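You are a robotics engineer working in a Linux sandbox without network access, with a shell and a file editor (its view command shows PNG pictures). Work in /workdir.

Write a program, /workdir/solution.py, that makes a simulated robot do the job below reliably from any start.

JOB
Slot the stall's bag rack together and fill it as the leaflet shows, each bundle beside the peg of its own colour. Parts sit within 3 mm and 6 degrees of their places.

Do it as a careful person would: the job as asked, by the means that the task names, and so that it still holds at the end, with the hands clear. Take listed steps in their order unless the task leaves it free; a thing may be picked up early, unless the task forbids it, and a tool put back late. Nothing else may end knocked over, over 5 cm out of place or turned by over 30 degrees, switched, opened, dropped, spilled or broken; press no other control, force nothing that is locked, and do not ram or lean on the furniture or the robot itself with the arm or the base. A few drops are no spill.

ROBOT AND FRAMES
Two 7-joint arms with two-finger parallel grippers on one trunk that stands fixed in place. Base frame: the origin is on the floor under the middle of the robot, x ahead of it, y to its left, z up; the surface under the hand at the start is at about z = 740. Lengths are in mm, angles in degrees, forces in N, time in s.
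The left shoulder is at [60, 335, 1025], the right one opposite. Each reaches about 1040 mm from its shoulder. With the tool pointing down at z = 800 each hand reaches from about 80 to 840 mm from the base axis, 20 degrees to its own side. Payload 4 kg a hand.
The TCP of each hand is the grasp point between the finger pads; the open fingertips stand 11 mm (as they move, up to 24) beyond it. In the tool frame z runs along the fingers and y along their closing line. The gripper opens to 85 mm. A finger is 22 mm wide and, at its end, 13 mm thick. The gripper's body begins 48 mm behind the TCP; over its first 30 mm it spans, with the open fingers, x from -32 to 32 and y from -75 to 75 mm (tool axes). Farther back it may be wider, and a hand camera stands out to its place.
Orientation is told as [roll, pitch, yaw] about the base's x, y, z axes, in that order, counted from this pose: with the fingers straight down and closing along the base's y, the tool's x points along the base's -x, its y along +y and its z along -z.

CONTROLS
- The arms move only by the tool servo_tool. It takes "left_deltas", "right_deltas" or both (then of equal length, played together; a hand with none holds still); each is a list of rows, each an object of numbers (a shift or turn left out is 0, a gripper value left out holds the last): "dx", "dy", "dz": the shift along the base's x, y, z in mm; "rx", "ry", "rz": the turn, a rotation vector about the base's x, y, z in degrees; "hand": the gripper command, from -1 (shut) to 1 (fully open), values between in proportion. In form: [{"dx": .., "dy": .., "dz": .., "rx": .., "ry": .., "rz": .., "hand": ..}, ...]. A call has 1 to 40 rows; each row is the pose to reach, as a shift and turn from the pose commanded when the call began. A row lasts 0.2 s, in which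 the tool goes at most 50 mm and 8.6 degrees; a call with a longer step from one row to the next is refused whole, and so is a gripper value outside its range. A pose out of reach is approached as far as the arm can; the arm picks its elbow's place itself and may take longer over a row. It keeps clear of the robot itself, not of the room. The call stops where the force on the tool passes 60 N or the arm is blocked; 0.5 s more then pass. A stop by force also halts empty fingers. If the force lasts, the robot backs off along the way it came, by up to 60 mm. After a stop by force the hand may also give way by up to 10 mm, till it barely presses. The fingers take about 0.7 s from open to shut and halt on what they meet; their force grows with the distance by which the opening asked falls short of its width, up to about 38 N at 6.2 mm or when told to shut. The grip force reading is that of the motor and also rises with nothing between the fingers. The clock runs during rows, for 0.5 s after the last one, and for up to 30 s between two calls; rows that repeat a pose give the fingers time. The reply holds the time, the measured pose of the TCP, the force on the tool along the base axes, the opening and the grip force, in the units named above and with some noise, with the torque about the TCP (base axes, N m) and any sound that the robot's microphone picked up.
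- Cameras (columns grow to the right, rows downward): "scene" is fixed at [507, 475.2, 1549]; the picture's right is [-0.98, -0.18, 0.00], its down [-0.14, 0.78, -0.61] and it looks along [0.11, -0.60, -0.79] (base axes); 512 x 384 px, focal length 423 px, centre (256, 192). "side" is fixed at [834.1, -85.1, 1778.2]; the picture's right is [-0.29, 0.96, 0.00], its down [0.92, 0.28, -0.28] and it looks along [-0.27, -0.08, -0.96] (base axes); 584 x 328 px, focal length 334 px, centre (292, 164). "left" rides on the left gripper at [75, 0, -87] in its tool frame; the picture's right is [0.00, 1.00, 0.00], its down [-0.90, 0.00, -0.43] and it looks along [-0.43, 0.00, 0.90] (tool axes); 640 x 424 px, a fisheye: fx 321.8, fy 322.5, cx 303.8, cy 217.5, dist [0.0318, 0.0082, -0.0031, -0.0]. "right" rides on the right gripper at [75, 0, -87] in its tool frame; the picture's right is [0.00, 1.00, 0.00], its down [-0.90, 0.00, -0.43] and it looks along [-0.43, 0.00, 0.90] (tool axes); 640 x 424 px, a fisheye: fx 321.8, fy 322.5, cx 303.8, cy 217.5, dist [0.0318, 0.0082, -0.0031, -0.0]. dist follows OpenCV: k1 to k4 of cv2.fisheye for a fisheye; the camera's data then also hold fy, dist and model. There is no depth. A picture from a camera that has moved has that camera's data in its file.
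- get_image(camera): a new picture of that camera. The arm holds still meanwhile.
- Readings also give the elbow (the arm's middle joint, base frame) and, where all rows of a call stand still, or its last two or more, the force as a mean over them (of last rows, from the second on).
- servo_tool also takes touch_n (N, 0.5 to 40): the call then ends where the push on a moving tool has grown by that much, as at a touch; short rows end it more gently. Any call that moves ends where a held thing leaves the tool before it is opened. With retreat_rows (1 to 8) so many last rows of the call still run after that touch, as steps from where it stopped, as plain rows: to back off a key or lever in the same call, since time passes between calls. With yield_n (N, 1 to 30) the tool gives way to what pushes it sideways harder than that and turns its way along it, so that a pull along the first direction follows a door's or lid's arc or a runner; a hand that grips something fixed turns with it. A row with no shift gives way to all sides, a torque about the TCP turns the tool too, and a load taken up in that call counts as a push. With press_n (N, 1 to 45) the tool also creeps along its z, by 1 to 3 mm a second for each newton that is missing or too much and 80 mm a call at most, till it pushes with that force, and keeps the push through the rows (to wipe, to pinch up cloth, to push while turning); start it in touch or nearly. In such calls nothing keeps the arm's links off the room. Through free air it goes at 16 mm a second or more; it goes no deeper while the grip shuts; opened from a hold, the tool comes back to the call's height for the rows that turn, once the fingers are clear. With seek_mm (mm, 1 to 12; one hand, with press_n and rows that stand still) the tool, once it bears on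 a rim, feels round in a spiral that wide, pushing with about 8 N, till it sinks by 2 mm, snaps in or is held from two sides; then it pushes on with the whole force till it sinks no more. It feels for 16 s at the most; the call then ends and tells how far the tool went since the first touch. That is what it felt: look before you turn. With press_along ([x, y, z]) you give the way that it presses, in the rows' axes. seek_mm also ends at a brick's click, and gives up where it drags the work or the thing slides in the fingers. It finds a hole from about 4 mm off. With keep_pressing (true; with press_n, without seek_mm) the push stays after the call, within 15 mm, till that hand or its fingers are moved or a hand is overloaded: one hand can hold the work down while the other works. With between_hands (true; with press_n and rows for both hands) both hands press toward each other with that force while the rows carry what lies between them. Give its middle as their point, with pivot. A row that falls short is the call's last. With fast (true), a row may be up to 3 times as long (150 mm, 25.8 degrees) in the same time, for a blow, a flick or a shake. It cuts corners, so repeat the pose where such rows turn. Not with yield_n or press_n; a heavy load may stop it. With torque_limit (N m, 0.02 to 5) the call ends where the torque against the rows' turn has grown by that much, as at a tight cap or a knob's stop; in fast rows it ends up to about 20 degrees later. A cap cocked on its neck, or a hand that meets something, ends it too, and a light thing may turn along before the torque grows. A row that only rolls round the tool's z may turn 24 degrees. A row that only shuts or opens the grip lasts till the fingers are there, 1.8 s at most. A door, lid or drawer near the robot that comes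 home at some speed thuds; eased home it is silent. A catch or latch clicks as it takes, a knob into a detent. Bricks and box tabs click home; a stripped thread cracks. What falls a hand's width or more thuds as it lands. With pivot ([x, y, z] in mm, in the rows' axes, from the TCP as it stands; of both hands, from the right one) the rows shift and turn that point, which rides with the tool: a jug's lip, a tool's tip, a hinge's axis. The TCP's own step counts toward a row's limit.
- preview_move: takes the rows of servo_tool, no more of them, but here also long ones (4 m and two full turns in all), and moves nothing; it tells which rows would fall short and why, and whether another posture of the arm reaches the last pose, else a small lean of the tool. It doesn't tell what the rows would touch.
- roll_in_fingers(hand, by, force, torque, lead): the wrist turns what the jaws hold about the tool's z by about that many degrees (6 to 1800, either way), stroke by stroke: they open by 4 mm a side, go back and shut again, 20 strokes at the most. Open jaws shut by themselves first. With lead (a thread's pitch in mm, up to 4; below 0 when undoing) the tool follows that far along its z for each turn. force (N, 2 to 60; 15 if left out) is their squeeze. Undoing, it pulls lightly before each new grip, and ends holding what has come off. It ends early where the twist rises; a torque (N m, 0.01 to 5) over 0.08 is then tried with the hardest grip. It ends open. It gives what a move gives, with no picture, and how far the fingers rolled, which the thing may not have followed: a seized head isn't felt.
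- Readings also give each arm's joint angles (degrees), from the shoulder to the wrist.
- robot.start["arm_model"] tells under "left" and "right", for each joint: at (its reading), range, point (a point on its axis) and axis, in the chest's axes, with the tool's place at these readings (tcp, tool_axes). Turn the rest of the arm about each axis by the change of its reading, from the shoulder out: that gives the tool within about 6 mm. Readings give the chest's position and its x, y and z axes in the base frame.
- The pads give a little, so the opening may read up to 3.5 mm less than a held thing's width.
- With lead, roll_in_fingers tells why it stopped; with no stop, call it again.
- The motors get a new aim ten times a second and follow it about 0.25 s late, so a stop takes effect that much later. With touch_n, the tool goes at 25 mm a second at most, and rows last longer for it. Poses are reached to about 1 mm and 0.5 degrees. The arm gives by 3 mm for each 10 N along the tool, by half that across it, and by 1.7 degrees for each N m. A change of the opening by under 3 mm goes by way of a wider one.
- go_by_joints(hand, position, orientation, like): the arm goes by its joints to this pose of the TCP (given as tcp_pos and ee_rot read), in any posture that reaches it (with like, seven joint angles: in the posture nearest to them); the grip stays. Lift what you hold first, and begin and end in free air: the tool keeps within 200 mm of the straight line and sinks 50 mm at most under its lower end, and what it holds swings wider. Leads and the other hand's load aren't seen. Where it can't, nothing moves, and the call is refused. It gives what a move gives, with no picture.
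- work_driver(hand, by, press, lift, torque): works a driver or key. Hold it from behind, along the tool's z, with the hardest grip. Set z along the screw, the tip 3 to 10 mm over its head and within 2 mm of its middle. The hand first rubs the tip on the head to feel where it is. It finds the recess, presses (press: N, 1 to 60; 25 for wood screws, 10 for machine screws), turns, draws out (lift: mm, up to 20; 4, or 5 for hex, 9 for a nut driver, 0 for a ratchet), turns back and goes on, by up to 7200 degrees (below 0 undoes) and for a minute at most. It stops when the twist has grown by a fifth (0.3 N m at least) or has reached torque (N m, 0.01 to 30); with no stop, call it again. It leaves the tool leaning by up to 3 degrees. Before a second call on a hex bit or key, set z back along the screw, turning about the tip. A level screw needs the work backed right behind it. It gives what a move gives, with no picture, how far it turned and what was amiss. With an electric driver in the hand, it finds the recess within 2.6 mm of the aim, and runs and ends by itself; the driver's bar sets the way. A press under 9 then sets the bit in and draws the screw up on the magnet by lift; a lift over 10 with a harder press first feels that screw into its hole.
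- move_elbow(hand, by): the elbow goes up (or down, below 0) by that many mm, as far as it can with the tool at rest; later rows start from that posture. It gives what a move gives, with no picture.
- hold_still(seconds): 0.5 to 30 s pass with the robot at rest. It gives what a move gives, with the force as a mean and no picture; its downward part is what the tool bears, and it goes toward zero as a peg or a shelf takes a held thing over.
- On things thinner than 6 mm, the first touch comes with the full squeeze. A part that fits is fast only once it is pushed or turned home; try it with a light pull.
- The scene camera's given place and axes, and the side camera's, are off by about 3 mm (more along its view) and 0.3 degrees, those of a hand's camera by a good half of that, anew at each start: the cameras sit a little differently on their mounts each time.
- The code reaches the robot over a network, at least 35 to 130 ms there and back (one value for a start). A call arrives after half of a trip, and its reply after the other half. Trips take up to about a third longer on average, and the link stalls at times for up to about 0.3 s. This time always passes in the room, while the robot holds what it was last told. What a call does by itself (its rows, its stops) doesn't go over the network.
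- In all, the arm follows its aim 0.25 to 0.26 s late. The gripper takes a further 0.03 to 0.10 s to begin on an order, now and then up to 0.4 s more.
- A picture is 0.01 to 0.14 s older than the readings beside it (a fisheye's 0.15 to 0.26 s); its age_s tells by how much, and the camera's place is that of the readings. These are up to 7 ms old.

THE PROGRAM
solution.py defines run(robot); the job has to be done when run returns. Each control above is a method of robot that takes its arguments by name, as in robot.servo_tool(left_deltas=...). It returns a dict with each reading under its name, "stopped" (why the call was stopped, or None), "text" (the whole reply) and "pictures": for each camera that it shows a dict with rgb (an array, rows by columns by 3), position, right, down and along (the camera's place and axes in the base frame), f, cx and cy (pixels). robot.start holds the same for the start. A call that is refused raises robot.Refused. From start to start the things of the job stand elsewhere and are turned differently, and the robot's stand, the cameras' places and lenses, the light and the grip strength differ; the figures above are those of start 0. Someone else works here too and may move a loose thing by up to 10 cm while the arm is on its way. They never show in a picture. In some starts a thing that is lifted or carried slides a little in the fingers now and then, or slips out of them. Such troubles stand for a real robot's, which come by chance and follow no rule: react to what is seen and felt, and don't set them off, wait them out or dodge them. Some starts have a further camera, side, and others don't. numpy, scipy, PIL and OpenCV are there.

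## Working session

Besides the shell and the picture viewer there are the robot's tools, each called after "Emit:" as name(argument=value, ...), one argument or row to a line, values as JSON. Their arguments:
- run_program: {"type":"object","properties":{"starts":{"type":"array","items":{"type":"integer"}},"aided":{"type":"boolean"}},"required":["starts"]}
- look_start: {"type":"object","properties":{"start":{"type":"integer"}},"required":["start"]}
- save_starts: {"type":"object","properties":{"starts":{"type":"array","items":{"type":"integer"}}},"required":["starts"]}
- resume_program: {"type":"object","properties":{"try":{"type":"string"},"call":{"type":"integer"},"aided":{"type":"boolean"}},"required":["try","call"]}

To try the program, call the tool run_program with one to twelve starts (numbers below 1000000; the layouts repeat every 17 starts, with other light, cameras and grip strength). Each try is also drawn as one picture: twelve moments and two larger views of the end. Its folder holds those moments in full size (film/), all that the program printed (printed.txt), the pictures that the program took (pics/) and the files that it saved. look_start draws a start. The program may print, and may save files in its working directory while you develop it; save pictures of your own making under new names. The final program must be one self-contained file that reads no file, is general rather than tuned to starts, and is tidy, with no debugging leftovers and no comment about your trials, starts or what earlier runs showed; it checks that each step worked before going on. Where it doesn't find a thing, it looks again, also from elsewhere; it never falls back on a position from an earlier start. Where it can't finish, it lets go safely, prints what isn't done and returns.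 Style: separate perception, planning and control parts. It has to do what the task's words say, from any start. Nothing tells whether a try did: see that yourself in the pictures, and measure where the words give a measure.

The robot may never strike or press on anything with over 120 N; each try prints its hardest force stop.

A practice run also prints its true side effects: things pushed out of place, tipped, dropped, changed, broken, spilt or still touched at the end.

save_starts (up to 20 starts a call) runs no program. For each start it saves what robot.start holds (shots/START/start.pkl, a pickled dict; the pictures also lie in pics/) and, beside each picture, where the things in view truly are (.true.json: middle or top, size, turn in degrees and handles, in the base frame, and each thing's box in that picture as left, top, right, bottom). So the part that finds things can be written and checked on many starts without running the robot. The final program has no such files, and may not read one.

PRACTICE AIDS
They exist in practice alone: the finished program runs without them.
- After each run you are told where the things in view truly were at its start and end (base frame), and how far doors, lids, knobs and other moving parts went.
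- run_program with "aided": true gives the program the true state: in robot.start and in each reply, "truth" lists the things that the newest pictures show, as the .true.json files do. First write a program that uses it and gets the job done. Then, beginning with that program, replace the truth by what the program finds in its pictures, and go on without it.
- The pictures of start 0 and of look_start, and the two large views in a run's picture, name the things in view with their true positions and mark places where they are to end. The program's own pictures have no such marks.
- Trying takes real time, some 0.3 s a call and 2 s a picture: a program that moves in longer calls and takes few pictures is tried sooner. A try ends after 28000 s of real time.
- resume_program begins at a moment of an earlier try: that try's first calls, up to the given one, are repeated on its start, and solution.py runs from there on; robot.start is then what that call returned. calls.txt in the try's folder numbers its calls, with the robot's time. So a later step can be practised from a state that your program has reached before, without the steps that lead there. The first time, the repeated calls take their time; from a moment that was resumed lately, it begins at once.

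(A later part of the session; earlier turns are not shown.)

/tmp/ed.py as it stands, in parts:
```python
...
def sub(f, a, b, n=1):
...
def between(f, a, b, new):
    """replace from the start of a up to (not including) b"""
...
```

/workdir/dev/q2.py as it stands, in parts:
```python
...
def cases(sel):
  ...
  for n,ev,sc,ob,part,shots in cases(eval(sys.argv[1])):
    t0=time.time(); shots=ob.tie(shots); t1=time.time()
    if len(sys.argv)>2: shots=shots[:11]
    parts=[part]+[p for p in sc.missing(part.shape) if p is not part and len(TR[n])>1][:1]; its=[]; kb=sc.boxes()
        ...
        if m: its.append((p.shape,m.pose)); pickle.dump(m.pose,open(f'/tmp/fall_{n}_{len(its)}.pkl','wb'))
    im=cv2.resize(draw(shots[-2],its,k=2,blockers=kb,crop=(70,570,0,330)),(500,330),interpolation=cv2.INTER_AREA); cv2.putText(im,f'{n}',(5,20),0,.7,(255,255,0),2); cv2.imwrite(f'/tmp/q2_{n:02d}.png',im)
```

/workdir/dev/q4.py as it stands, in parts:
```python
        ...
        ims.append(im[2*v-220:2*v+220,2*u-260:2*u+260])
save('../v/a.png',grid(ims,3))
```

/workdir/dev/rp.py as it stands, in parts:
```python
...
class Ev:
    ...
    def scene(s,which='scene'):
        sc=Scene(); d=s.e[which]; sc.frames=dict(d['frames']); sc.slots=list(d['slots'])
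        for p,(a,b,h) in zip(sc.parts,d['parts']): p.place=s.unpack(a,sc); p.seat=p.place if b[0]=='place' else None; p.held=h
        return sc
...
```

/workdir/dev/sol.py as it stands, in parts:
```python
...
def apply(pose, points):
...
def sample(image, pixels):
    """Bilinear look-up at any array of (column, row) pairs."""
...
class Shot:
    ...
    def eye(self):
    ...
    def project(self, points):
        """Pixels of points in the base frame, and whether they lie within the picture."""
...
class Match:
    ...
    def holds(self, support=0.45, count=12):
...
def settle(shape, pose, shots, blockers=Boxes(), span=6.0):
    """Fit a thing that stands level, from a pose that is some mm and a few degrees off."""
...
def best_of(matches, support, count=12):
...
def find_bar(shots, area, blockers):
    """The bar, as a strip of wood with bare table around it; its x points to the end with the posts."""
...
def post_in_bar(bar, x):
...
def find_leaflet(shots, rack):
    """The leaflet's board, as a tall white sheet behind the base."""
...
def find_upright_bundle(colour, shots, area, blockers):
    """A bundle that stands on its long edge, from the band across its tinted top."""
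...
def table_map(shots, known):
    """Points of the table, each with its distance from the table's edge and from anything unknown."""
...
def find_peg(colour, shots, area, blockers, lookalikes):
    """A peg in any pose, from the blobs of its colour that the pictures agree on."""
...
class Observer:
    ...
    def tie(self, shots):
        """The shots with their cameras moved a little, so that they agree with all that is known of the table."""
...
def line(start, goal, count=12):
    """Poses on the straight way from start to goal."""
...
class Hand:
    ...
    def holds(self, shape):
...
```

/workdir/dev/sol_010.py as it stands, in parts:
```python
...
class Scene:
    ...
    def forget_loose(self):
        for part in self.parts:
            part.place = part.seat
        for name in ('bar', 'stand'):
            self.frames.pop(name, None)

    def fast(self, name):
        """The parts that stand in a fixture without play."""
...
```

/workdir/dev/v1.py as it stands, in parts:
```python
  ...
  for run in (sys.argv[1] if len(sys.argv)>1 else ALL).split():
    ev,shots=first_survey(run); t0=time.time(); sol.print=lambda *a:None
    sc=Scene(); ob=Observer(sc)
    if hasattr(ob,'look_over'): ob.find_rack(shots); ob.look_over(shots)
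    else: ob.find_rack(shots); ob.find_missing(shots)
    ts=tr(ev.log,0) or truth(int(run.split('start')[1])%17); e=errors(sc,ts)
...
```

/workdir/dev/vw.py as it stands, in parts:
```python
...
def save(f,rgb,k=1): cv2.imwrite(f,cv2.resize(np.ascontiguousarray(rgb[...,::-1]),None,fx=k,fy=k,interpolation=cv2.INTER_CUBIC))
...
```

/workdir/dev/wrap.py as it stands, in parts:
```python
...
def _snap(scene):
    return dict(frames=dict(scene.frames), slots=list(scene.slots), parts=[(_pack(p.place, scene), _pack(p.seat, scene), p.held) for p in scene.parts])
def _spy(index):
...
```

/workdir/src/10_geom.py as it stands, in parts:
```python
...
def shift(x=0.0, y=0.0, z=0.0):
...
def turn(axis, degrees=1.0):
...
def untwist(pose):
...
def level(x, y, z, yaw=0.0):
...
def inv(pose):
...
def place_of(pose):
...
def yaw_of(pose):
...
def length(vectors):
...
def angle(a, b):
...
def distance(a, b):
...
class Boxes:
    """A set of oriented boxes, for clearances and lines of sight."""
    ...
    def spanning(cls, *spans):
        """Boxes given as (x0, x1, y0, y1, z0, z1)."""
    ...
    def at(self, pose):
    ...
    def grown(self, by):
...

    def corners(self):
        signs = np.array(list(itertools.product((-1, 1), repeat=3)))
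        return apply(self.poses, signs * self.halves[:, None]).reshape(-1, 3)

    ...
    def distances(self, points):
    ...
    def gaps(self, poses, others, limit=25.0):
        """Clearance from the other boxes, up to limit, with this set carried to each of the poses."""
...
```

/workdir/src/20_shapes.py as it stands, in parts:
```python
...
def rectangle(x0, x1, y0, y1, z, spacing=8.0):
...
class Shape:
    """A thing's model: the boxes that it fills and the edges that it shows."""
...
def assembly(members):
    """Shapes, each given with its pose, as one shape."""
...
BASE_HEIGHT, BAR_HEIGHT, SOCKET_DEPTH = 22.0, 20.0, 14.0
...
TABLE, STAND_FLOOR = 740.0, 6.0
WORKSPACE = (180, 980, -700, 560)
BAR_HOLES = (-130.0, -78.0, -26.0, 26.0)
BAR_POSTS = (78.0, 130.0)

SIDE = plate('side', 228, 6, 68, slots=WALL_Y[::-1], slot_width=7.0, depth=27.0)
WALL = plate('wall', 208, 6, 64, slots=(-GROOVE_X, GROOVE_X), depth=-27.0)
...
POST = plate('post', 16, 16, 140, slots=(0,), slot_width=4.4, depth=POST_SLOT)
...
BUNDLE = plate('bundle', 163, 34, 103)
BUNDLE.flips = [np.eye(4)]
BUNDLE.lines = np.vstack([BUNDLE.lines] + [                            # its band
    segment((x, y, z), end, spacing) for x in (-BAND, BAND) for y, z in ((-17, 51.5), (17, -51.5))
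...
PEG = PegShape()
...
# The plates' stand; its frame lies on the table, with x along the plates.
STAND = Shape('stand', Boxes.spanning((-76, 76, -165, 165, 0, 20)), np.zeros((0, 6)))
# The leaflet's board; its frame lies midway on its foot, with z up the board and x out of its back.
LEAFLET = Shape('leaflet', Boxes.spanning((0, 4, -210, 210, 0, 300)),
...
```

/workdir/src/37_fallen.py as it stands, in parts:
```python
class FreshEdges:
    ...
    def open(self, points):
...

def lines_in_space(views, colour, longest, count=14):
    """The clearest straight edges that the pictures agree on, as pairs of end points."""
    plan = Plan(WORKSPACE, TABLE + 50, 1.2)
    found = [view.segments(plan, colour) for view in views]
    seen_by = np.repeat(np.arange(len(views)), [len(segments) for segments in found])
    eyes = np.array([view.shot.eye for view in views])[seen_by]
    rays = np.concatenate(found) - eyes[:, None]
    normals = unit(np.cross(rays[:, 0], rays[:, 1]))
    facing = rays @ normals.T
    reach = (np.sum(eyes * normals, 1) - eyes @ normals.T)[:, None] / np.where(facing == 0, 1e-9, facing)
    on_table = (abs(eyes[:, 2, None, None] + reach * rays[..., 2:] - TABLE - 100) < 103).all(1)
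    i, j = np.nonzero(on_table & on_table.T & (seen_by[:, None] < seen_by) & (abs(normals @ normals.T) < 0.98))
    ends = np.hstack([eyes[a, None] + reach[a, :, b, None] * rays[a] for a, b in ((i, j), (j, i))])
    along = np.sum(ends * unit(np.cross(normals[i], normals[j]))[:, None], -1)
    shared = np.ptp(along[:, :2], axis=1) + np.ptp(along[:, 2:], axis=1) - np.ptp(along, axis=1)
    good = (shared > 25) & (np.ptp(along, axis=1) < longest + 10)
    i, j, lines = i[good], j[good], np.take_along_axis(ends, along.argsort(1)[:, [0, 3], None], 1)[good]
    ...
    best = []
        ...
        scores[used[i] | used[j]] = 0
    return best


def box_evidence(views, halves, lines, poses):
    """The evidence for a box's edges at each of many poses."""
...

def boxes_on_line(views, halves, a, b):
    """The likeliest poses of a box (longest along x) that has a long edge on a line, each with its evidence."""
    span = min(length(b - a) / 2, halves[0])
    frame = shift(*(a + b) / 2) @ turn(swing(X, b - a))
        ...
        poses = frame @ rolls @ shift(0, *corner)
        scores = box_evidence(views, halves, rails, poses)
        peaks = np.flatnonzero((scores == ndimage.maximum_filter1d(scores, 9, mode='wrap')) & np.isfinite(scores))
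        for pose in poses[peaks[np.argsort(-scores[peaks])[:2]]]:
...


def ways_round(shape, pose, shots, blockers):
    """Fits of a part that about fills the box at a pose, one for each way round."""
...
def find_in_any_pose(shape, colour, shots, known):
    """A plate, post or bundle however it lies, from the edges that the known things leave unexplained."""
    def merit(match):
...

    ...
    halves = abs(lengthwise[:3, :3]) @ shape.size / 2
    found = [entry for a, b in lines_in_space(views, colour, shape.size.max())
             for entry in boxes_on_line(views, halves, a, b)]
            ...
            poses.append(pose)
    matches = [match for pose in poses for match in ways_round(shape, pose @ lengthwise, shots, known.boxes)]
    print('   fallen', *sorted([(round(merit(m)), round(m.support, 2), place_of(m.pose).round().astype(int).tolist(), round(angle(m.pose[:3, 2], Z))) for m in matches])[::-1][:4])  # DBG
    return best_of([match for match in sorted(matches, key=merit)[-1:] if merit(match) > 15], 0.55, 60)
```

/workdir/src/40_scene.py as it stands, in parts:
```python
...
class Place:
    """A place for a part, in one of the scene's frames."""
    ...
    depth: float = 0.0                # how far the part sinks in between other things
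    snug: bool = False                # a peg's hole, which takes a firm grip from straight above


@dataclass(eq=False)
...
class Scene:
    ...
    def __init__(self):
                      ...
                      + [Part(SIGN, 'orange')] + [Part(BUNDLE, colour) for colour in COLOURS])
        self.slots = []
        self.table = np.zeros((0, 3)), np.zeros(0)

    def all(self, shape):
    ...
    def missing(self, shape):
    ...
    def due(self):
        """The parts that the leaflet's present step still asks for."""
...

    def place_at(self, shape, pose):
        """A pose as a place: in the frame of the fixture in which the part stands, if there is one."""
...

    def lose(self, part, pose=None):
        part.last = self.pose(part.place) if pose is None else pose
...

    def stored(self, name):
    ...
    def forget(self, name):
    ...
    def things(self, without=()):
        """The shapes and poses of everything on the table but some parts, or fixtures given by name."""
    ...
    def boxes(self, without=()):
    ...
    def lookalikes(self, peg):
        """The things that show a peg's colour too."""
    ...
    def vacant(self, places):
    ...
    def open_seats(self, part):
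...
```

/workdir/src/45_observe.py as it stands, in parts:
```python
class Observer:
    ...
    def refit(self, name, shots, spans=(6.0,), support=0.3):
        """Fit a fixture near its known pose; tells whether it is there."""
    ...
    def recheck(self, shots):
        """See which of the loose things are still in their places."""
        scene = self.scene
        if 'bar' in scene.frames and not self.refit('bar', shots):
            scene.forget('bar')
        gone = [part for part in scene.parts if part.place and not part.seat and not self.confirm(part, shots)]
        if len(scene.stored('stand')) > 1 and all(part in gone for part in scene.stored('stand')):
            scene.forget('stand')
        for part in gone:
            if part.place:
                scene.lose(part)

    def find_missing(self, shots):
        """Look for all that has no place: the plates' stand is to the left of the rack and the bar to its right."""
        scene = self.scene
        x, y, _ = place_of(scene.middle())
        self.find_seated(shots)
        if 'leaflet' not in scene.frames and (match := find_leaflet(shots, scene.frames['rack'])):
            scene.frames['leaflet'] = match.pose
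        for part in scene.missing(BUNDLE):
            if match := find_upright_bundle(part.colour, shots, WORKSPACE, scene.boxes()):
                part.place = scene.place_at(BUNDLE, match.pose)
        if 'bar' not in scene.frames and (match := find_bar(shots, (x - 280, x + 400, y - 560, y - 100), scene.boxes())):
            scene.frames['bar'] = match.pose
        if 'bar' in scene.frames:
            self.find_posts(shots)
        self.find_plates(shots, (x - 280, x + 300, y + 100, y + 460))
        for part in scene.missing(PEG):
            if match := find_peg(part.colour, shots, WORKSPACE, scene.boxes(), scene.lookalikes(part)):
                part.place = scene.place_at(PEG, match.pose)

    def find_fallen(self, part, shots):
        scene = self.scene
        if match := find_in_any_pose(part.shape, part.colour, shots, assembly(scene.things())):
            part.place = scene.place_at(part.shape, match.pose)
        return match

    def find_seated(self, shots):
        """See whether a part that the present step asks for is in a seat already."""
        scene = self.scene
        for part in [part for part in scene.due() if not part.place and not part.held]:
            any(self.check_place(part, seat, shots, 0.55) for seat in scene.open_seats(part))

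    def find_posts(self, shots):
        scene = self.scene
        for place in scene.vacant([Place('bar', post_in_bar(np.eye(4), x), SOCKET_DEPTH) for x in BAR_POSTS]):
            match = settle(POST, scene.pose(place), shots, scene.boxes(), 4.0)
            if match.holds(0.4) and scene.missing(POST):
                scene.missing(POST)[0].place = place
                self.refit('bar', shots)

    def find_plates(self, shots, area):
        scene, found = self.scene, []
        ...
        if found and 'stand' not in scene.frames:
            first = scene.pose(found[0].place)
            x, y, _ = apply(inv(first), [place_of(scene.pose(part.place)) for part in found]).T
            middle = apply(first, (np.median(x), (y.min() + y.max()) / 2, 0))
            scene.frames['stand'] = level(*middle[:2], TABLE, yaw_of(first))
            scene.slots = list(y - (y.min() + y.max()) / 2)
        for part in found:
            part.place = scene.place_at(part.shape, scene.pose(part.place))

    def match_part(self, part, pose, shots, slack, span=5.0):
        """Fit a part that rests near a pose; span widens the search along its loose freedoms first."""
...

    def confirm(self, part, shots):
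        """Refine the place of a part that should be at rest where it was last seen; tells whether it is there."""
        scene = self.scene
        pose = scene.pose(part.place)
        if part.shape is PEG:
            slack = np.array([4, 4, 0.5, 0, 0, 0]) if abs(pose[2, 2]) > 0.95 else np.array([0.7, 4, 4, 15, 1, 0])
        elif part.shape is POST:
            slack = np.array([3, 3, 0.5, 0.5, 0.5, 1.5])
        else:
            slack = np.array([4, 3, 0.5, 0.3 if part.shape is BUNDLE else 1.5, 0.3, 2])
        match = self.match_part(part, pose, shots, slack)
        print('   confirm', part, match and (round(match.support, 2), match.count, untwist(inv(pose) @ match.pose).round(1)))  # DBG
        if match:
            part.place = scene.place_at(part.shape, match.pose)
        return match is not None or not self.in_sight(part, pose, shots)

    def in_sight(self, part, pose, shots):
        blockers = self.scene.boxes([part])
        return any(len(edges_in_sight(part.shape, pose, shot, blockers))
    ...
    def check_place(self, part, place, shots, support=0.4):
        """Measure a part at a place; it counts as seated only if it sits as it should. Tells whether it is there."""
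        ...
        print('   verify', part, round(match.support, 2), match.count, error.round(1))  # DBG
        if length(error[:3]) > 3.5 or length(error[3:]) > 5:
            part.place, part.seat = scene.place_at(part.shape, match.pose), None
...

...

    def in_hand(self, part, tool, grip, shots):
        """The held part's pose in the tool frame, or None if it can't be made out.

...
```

View /workdir/v/a.png

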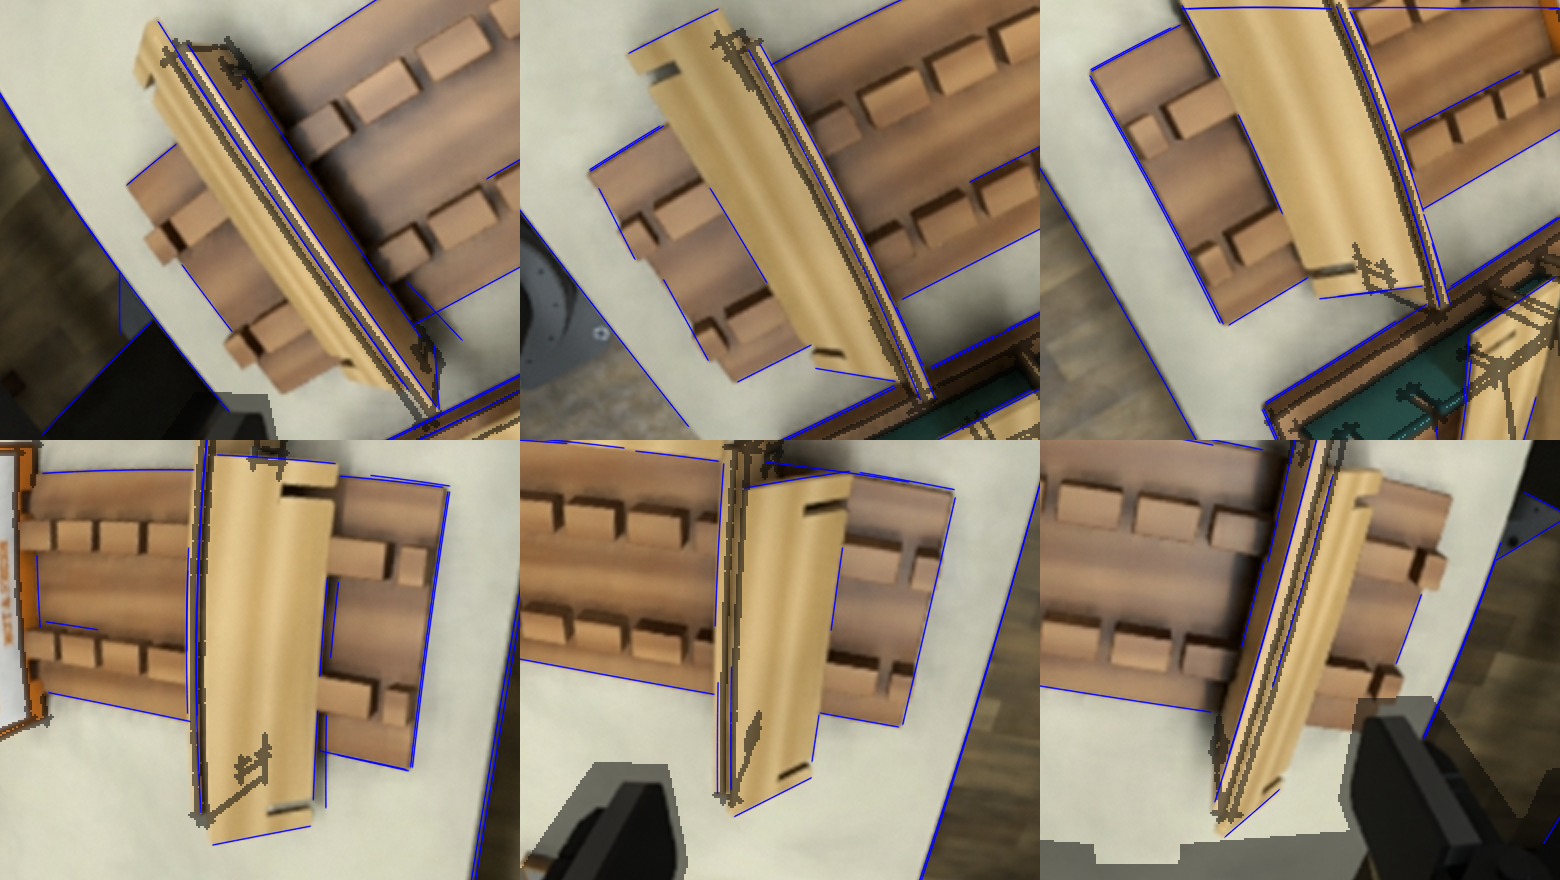

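```bash
cd /workdir/dev; export OMP_NUM_THREADS=1; cat > q5.py <<'E'
from q2 import *
ims=[]
for n,ev,sc,ob,part,shots in cases([9]):
    shots=ob.tie(shots); F=sc.frames['stand']; print(sc.slots)
    for z in (6,20):
        g=np.stack(np.meshgrid(np.arange(-190,190,.25),np.arange(-95,95,.25),[z]),-1)[:,:,0][...,[1,0,2]]
        P=apply(F,g); tot=0; w=0.01
        for s in shots[:4]+shots[11:]:
            px,ins=s.project(P); k=ins*(1-sample(np.float32(s.masked),px)); tot=tot+k[...,None]*sample(np.float32(s.rgb),px); w=w+k
        im=np.uint8(tot/w[...,None])
        for x in range(-180,181,20): cv2.line(im,((x+190)*4,0),((x+190)*4,12),(0,0,255)); cv2.putText(im,str(x),((x+190)*4,24),0,.4,(0,0,255))
        for y in range(-80,81,10): cv2.line(im,(0,(y+95)*4),(30,(y+95)*4),(0,0,255)); cv2.putText(im,str(y),(32,(y+95)*4),0,.4,(0,0,255))
        ims.append(im)
save('../v/a.png',cv2.resize(np.vstack(ims),None,fx=.75,fy=.75,interpolation=cv2.INTER_AREA))
E
python3 q5.py
```

```text
[np.float64(-58.470002859479166), np.float64(-98.52844203826174), np.float64(-142.01878851558246), np.float64(62.19600485001047), np.float64(-18.457368790814996), np.float64(21.77287226072582), np.float64(142.01878851558246), np.float64(102.2252729331426)]
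```

View /workdir/v/a.png

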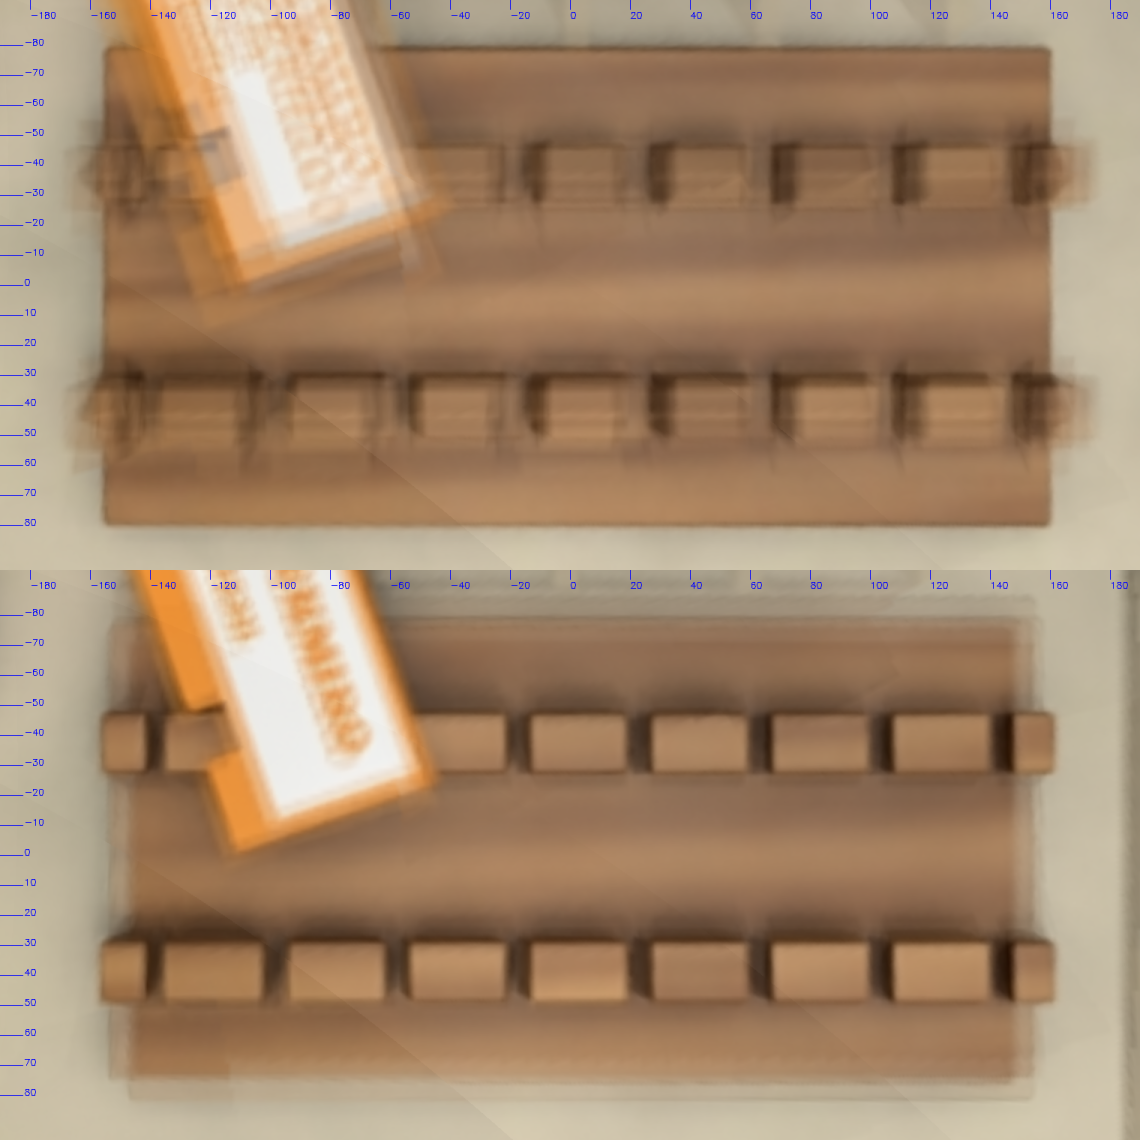

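```bash
cd /workdir/dev; export OMP_NUM_THREADS=1; PYTHONPATH=. python3 - <<'E'
from ed import *
# ---- shapes
sub('20_shapes.py',"BUNDLE.flips = [np.eye(4)]\n","")
sub('20_shapes.py',"BAR_POSTS = (78.0, 130.0)\n","BAR_POSTS = (78.0, 130.0)\nSTAND_SLOTS = np.arange(-140.0, 141.0, 40.0)\n")
between('20_shapes.py',"STAND = Shape(","# The leaflet's board",'''STAND_COMBS = ((-48, -28), (28, 48))
STAND = Shape('stand', Boxes.spanning((-79.5, 79.5, -157.5, 157.5, 0, STAND_FLOOR),
                                      *((*comb, -157.5, 157.5, STAND_FLOOR, 22) for comb in STAND_COMBS)), np.vstack(
    [rectangle(-79.5, 79.5, -157.5, 157.5, STAND_FLOOR, 12.0)]
    + [rectangle(*comb, y + 4, y + 36, 22) for comb in STAND_COMBS for y in STAND_SLOTS[:-1]]))
''')
sub('10_geom.py','''    def corners(self):''','''    def heights(self):
        """The lowest and the highest z of each box."""
        extent = np.sum(abs(self.poses[:, 2, :3]) * self.halves, 1)
        return self.poses[:, 2, 3] - extent, self.poses[:, 2, 3] + extent

    def each(self):
        return [Boxes(pose, half) for pose, half in zip(self.poses, self.halves)]

    def corners(self):''')
# ---- scene
sub('40_scene.py',"""    snug: bool = False                # a peg's hole, which takes a firm grip from straight above
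""","""    snug: bool = False                # a peg's hole, which takes a firm grip from straight above
    awry: bool = False                # the part has fallen there, and does not stand as such parts do
""")
sub('40_scene.py',"        self.slots = []\n","")
between('40_scene.py',"    def place_at(","    def lose(",'''    def place_at(self, part, pose):
        """A part's pose as a place: in the frame of the fixture in which it stands, if there is one."""
        shape = part.shape
        body, lean = shape.boxes.at(pose), angle(pose[:3, 2], Z)
        bottom = body.heights()[0].min()
        beside = [box.heights()[1][0] for box in self.boxes([part, 'leaflet']).each()
                  if body.gaps(np.eye(4)[None], box)[0] < 5]
        depth = float(np.clip(max(beside, default=0) - bottom, 0, 70))
        upright = shape is PEG or lean < (4 if shape in (POST, BUNDLE) else 12)
        foot = apply(pose, [(0, 0, shape.boxes.heights()[0].min())])
        for name in {PEG: ('rack', 'bar'), POST: ('rack', 'bar'), BUNDLE: ('rack',)}.get(shape, ('stand',)):
            if upright and name in self.frames:
                gap = self.FIXTURES[name].boxes.at(self.frames[name]).distances(foot).min()
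                if gap < 3 and (depth > 6 or shape in (PEG, BUNDLE)):
                    return Place(name, inv(self.frames[name]) @ pose, depth)
        standing = shape is PEG or (shape is BUNDLE and upright and bottom < TABLE + 4)
        return Place('table', pose, depth, awry=not standing)

''')
import re
p='/workdir/src/45_observe.py'; s=open(p).read()
s=s.replace("scene.place_at(BUNDLE, ","scene.place_at(part, ").replace("scene.place_at(PEG, ","scene.place_at(part, ").replace("scene.place_at(part.shape, ","scene.place_at(part, ")
open(p,'w').write(s)
between('45_observe.py',"    def find_missing(","    def find_seated(",'''    def find_missing(self, shots):
        """Look for what has no place, standing as it would: the plates to the left of the rack, the bar to its right."""
        scene = self.scene
        x, y, _ = place_of(scene.middle())
        if 'leaflet' not in scene.frames and (match := find_leaflet(shots, scene.frames['rack'])):
            scene.frames['leaflet'] = match.pose
        for part in scene.missing(BUNDLE):
            match = find_upright_bundle(part.colour, shots, WORKSPACE, scene.boxes())
            if match and (part.last is None or match.holds(0.6)):
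                part.place = scene.place_at(part, match.pose)
        if 'bar' not in scene.frames and (match := find_bar(shots, (x - 280, x + 400, y - 560, y - 100), scene.boxes())):
            scene.frames['bar'] = match.pose
        if 'bar' in scene.frames:
            self.find_posts(shots)
        self.find_plates(shots, (x - 280, x + 300, y + 100, y + 460))
        for part in scene.missing(PEG):
            if match := find_peg(part.colour, shots, WORKSPACE, scene.boxes(), scene.lookalikes(part)):
                part.place = scene.place_at(part, match.pose)

    def find_fallen(self, part, shots, support=0.68):
        """Look for a part in any pose; it may even have dropped into its seat."""
        scene = self.scene
        match = find_in_any_pose(part.shape, part.colour, shots, assembly(scene.things([part])))
        if match and match.holds(support):
            part.place = scene.place_at(part, match.pose)
            for seat in scene.open_seats(part) if part in scene.due() else ():
                if distance(scene.pose(seat), match.pose) < 6 and match.pose[2, 2] > 0.99:
                    self.check_place(part, seat, shots)
        return match

''')
between('45_observe.py',"    def find_seated(","    def find_posts(","")
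between('45_observe.py',"    def find_posts(","    def find_plates(",'''    def find_posts(self, shots):
        scene = self.scene
        for place in scene.vacant([Place('bar', post_in_bar(np.eye(4), x), SOCKET_DEPTH) for x in BAR_POSTS]):
            for part in scene.missing(POST)[:1]:
                if settle(POST, scene.pose(place), shots, scene.boxes(), 4.0).holds(0.4 if part.last is None else 0.65):
                    part.place = place
                    self.refit('bar', shots)

''')
between('45_observe.py',"            first = scene.pose(found[0].place)","        for part in found:",'''            first = scene.pose(found[0].place)
            x, y, _ = apply(inv(first), [place_of(scene.pose(part.place)) for part in found]).T
            middle = apply(first, (np.median(x), (y.min() + y.max()) / 2, 0))
            scene.frames['stand'] = level(*middle[:2], TABLE, yaw_of(first))
            self.refit('stand', shots, (6.0, 24.0))
''')
between('45_observe.py',"    def confirm(","        print('   confirm'",'''    def confirm(self, part, shots):
        """Refine the place of a part that should be at rest where it was last seen; tells whether it may be there."""
        scene = self.scene
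        pose, guesses, span = scene.pose(part.place), [np.eye(4)], 5.0
        if part.place.awry:
            slack, span = np.array([2, 2, 2, 1, 1, 1]), 3.0
        elif part.shape is PEG:
            slack = np.array([4, 4, 0.5, 0, 0, 0]) if abs(pose[2, 2]) > 0.95 else np.array([0.7, 4, 4, 15, 1, 0])
        elif part.shape is POST:
            slack = np.array([3, 3, 0.5, 0.5, 0.5, 1.5])
        elif part.shape is BUNDLE:
            slack = np.array([4, 3, 0.5, 0.3, 0.3, 2])
        else:
            slack, foot = np.array([4, 3, 0.5, 1.5, 0.3, 2]), shift(z=8 - part.shape.size[2] / 2)
            guesses += [foot @ turn(X, lean) @ inv(foot) for lean in (-10, -5, 5, 10) if len(shots) > 1]
        matches = [self.match_part(part, pose @ guess, shots, slack, span) for guess in guesses]
        match = best_of([match for match in matches if match], 0.55 if part.place.awry and len(shots) > 1 else 0.4)
''')
sub('45_observe.py',"""        if len(scene.stored('stand')) > 1 and all(part in gone for part in scene.stored('stand')):
            scene.forget('stand')
        for part in gone:
            if part.place:
                scene.lose(part)
""","""        for part in gone:
            scene.lose(part)
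""")
sub('45_observe.py',"""        if 'bar' in scene.frames and not self.refit('bar', shots):
            scene.forget('bar')
""","""        for name in ('bar', 'stand'):
            if name in scene.frames and not self.refit(name, shots, (6.0, 16.0)):
                scene.forget(name)
""")
sub('45_observe.py',"if length(error[:3]) > 3.5 or length(error[3:]) > 5:","if length(error[:3]) > (4.5 if part.shape in (BUNDLE, PEG) else 3.5) or length(error[3:]) > 5:")
sub('45_observe.py','''    def in_hand(self''','''    def examine(self, part, tool, grip, shots):
        """The pose in the tool frame of a part that was taken up from a fall, whichever way round it is held."""
        matches = ways_round(part.shape, tool @ grip, shots, self.scene.boxes([part]))
        print('   examine', part, *[(round(m.support, 2), m.count, untwist(inv(tool @ grip @ f) @ m.pose).round(1)) for m, f in zip(matches, part.shape.flips)])  # DBG
        match = max(matches, key=lambda match: match.support + 0.03 * (match is matches[0]))
        grip = inv(tool) @ match.pose if match.holds(0.45) else grip
        return grip @ turn(X, 180) if part.shape is BUNDLE and grip[2, 2] > 0 else grip

    def in_hand(self''')
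# ---- fallen
sub('37_fallen.py','''def boxes_on_line(views, halves, a, b):
    """The likeliest poses of a box (longest along x) that has a long edge on a line, each with its evidence."""
''','''def boxes_on_line(views, halves, a, b, others):
    """The likeliest poses of a box (longest along x) that has a long edge on a line, each with its evidence.

    Its roll about the line is told by its other long edges, and by any other lines that then lie in its broad faces.
    """
''')
sub('37_fallen.py','''        scores = box_evidence(views, halves, rails, poses)
''','''        ends = abs(apply(inv(poses), others.reshape(-1, 3))).reshape(len(poses), -1, 2, 3)
        in_face = (abs(ends[..., 1] - halves[1]) < 2.5) & (ends < halves * (2, 1, 1) + 4).all(-1)
        scores = box_evidence(views, halves, rails, poses) + 15 * in_face.all(2).sum(1)
''')
sub('37_fallen.py',"[:2]]]:\n","[:3]]]:\n")
sub('37_fallen.py',"count=14):","count=18):")
sub('37_fallen.py',"    return best\n","    return np.reshape(best, (-1, 2, 3))\n")
between('37_fallen.py',"    found = [entry for a, b in lines_in_space","    matches = [",'''    lines = lines_in_space(views, colour, shape.size.max())
    found = [entry for a, b in lines for entry in boxes_on_line(views, halves, a, b, lines)]
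    core = np.array([(x, 0, 0) for x in (-halves[0] / 3, 0, halves[0] / 3)])
    poses = []
    for evidence, pose in sorted(found, key=lambda entry: -entry[0]):
        if (len(poses) < 4 and evidence > 0 and all(distance(pose, other) > 6 for other in poses)
                and known.boxes.grown(-1.5).distances(apply(pose, core)).min() > 0):
            poses.append(pose)
''')
sub('37_fallen.py',"    return best_of([match for match in sorted(matches, key=merit)[-1:] if merit(match) > 15], 0.55, 60)","    match = max(matches, key=lambda match: merit(match) * (1 + 0.05 * match.pose[2, 2]), default=None)\n    return match if match and merit(match) > 15 else None")
E
sed -i "s/, slots=list(scene.slots)//" wrap.py; sed -i "s/; sc.slots=list(d\['slots'\])//" rp.py
python3 - <<'E'
import re
s=open('q2.py').read()
s=s.replace("t0=time.time(); shots=ob.tie(shots); t1=time.time()\n    if len(sys.argv)>2: shots=shots[:11]","t0=time.time(); sol.print=lambda *a:None\n    if len(sys.argv)>2: shots=shots[:11]\n    shots=ob.tie(shots); ob.recheck(shots); shots=ob.tie(shots); t1=time.time(); print(n,'missing',[str(p) for p in sc.parts if not p.place])\n    if len(sys.argv)<3: sol.print=print")
s=s.replace("    im=cv2.resize(draw","    if len(sys.argv)<3: sol.print=lambda *a:None; ob.recheck(shots); pickle.dump(dict(frames=sc.frames,parts=[(p.place and p.place.__dict__,bool(p.seat)) for p in sc.parts],table=table_map(shots,sc.boxes())),open(f'fall{n}.pkl','wb'))\n    im=cv2.resize(draw")
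open('q2.py','w').write(s)
E
python3 build.py; python3 q2.py "range(0,17,2)" > /tmp/o1 2>&1 & python3 q2.py "range(1,17,2)" > /tmp/o2 2>&1; wait; cat /tmp/o1 /tmp/o2 | sed 's/array(//g; s/\])/]/g; s/\. /,/g;s/  */ /g; s/, /,/g' | grep -v fallen
```

```text
0 missing ['side']
0 side ('[0.4 -0.8 -0.1]',0,0.82,1480) t 28 11
2 missing ['side','side','wall']
2 wall ('[0.5 -0.7 -0.5]',0,0.87,1008) t 21 11
4 missing ['wall']
4 wall ('[0.8 -0.2 -0.0]',90,0.86,870) t 17 12
6 missing ['wall']
6 wall ('[0.1 0.7 0.7]',0,0.89,758) t 12 13
8 missing ['wall','post','post']
8 post ('[0.4 0.2 0.2]',68,0.86,868) t 7 9
8 post ('[-0.1 -0.1 -0.5]',10,0.81,701) t 7 19
10 missing ['sign']
10 sign ('[2.3 3.7 4.1]',41,0.42,943) t 6 12
12 missing ['sign','green bundle','purple bundle']
12 purple bundle ('[-0.6 0.7 0.0]',90,0.78,914) t 4 13
16 missing ['purple peg','red bundle','orange bundle']
16 red bundle ('[648.9 26.5 837.6]',20,0.85,866) t 5 12
1 missing ['side','side']
1 side ('[-0.0 -0.1 -1.0]',90,0.86,1347) t 23 12
1 side ('[-0.7 0.2 -0.8]',0,0.79,943) t 23 22
3 missing ['wall']
3 wall ('[-1.6 0.4 2.3]',37,0.68,1083) t 23 11
5 missing ['wall','wall']
5 wall ('[1.2 0.1 0.2]',43,0.87,832) t 14 11
5 wall ('[1.1 0.4 0.1]',90,0.84,693) t 14 23
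7 missing ['wall','post']
7 post ('[-0.4 1.0 0.4]',10,0.83,601) t 8 10
9 missing ['wall','post','post','sign']
9 sign ('[-0.3 -0.4 1.1]',91,0.93,1026) t 5 11
11 missing ['sign','green bundle']
11 green bundle ('[-0.8 0.3 -0.1]',42,0.85,1469) t 5 14
13 missing ['sign','green bundle','purple bundle','orange bundle']
13 orange bundle ('[-0.5 0.6 -1.4]',91,0.84,1595) t 4 13
15 missing ['purple peg','orange bundle']
15 orange bundle ('[0.8 0.4 -0.2]',90,0.91,1586) t 21 13
```

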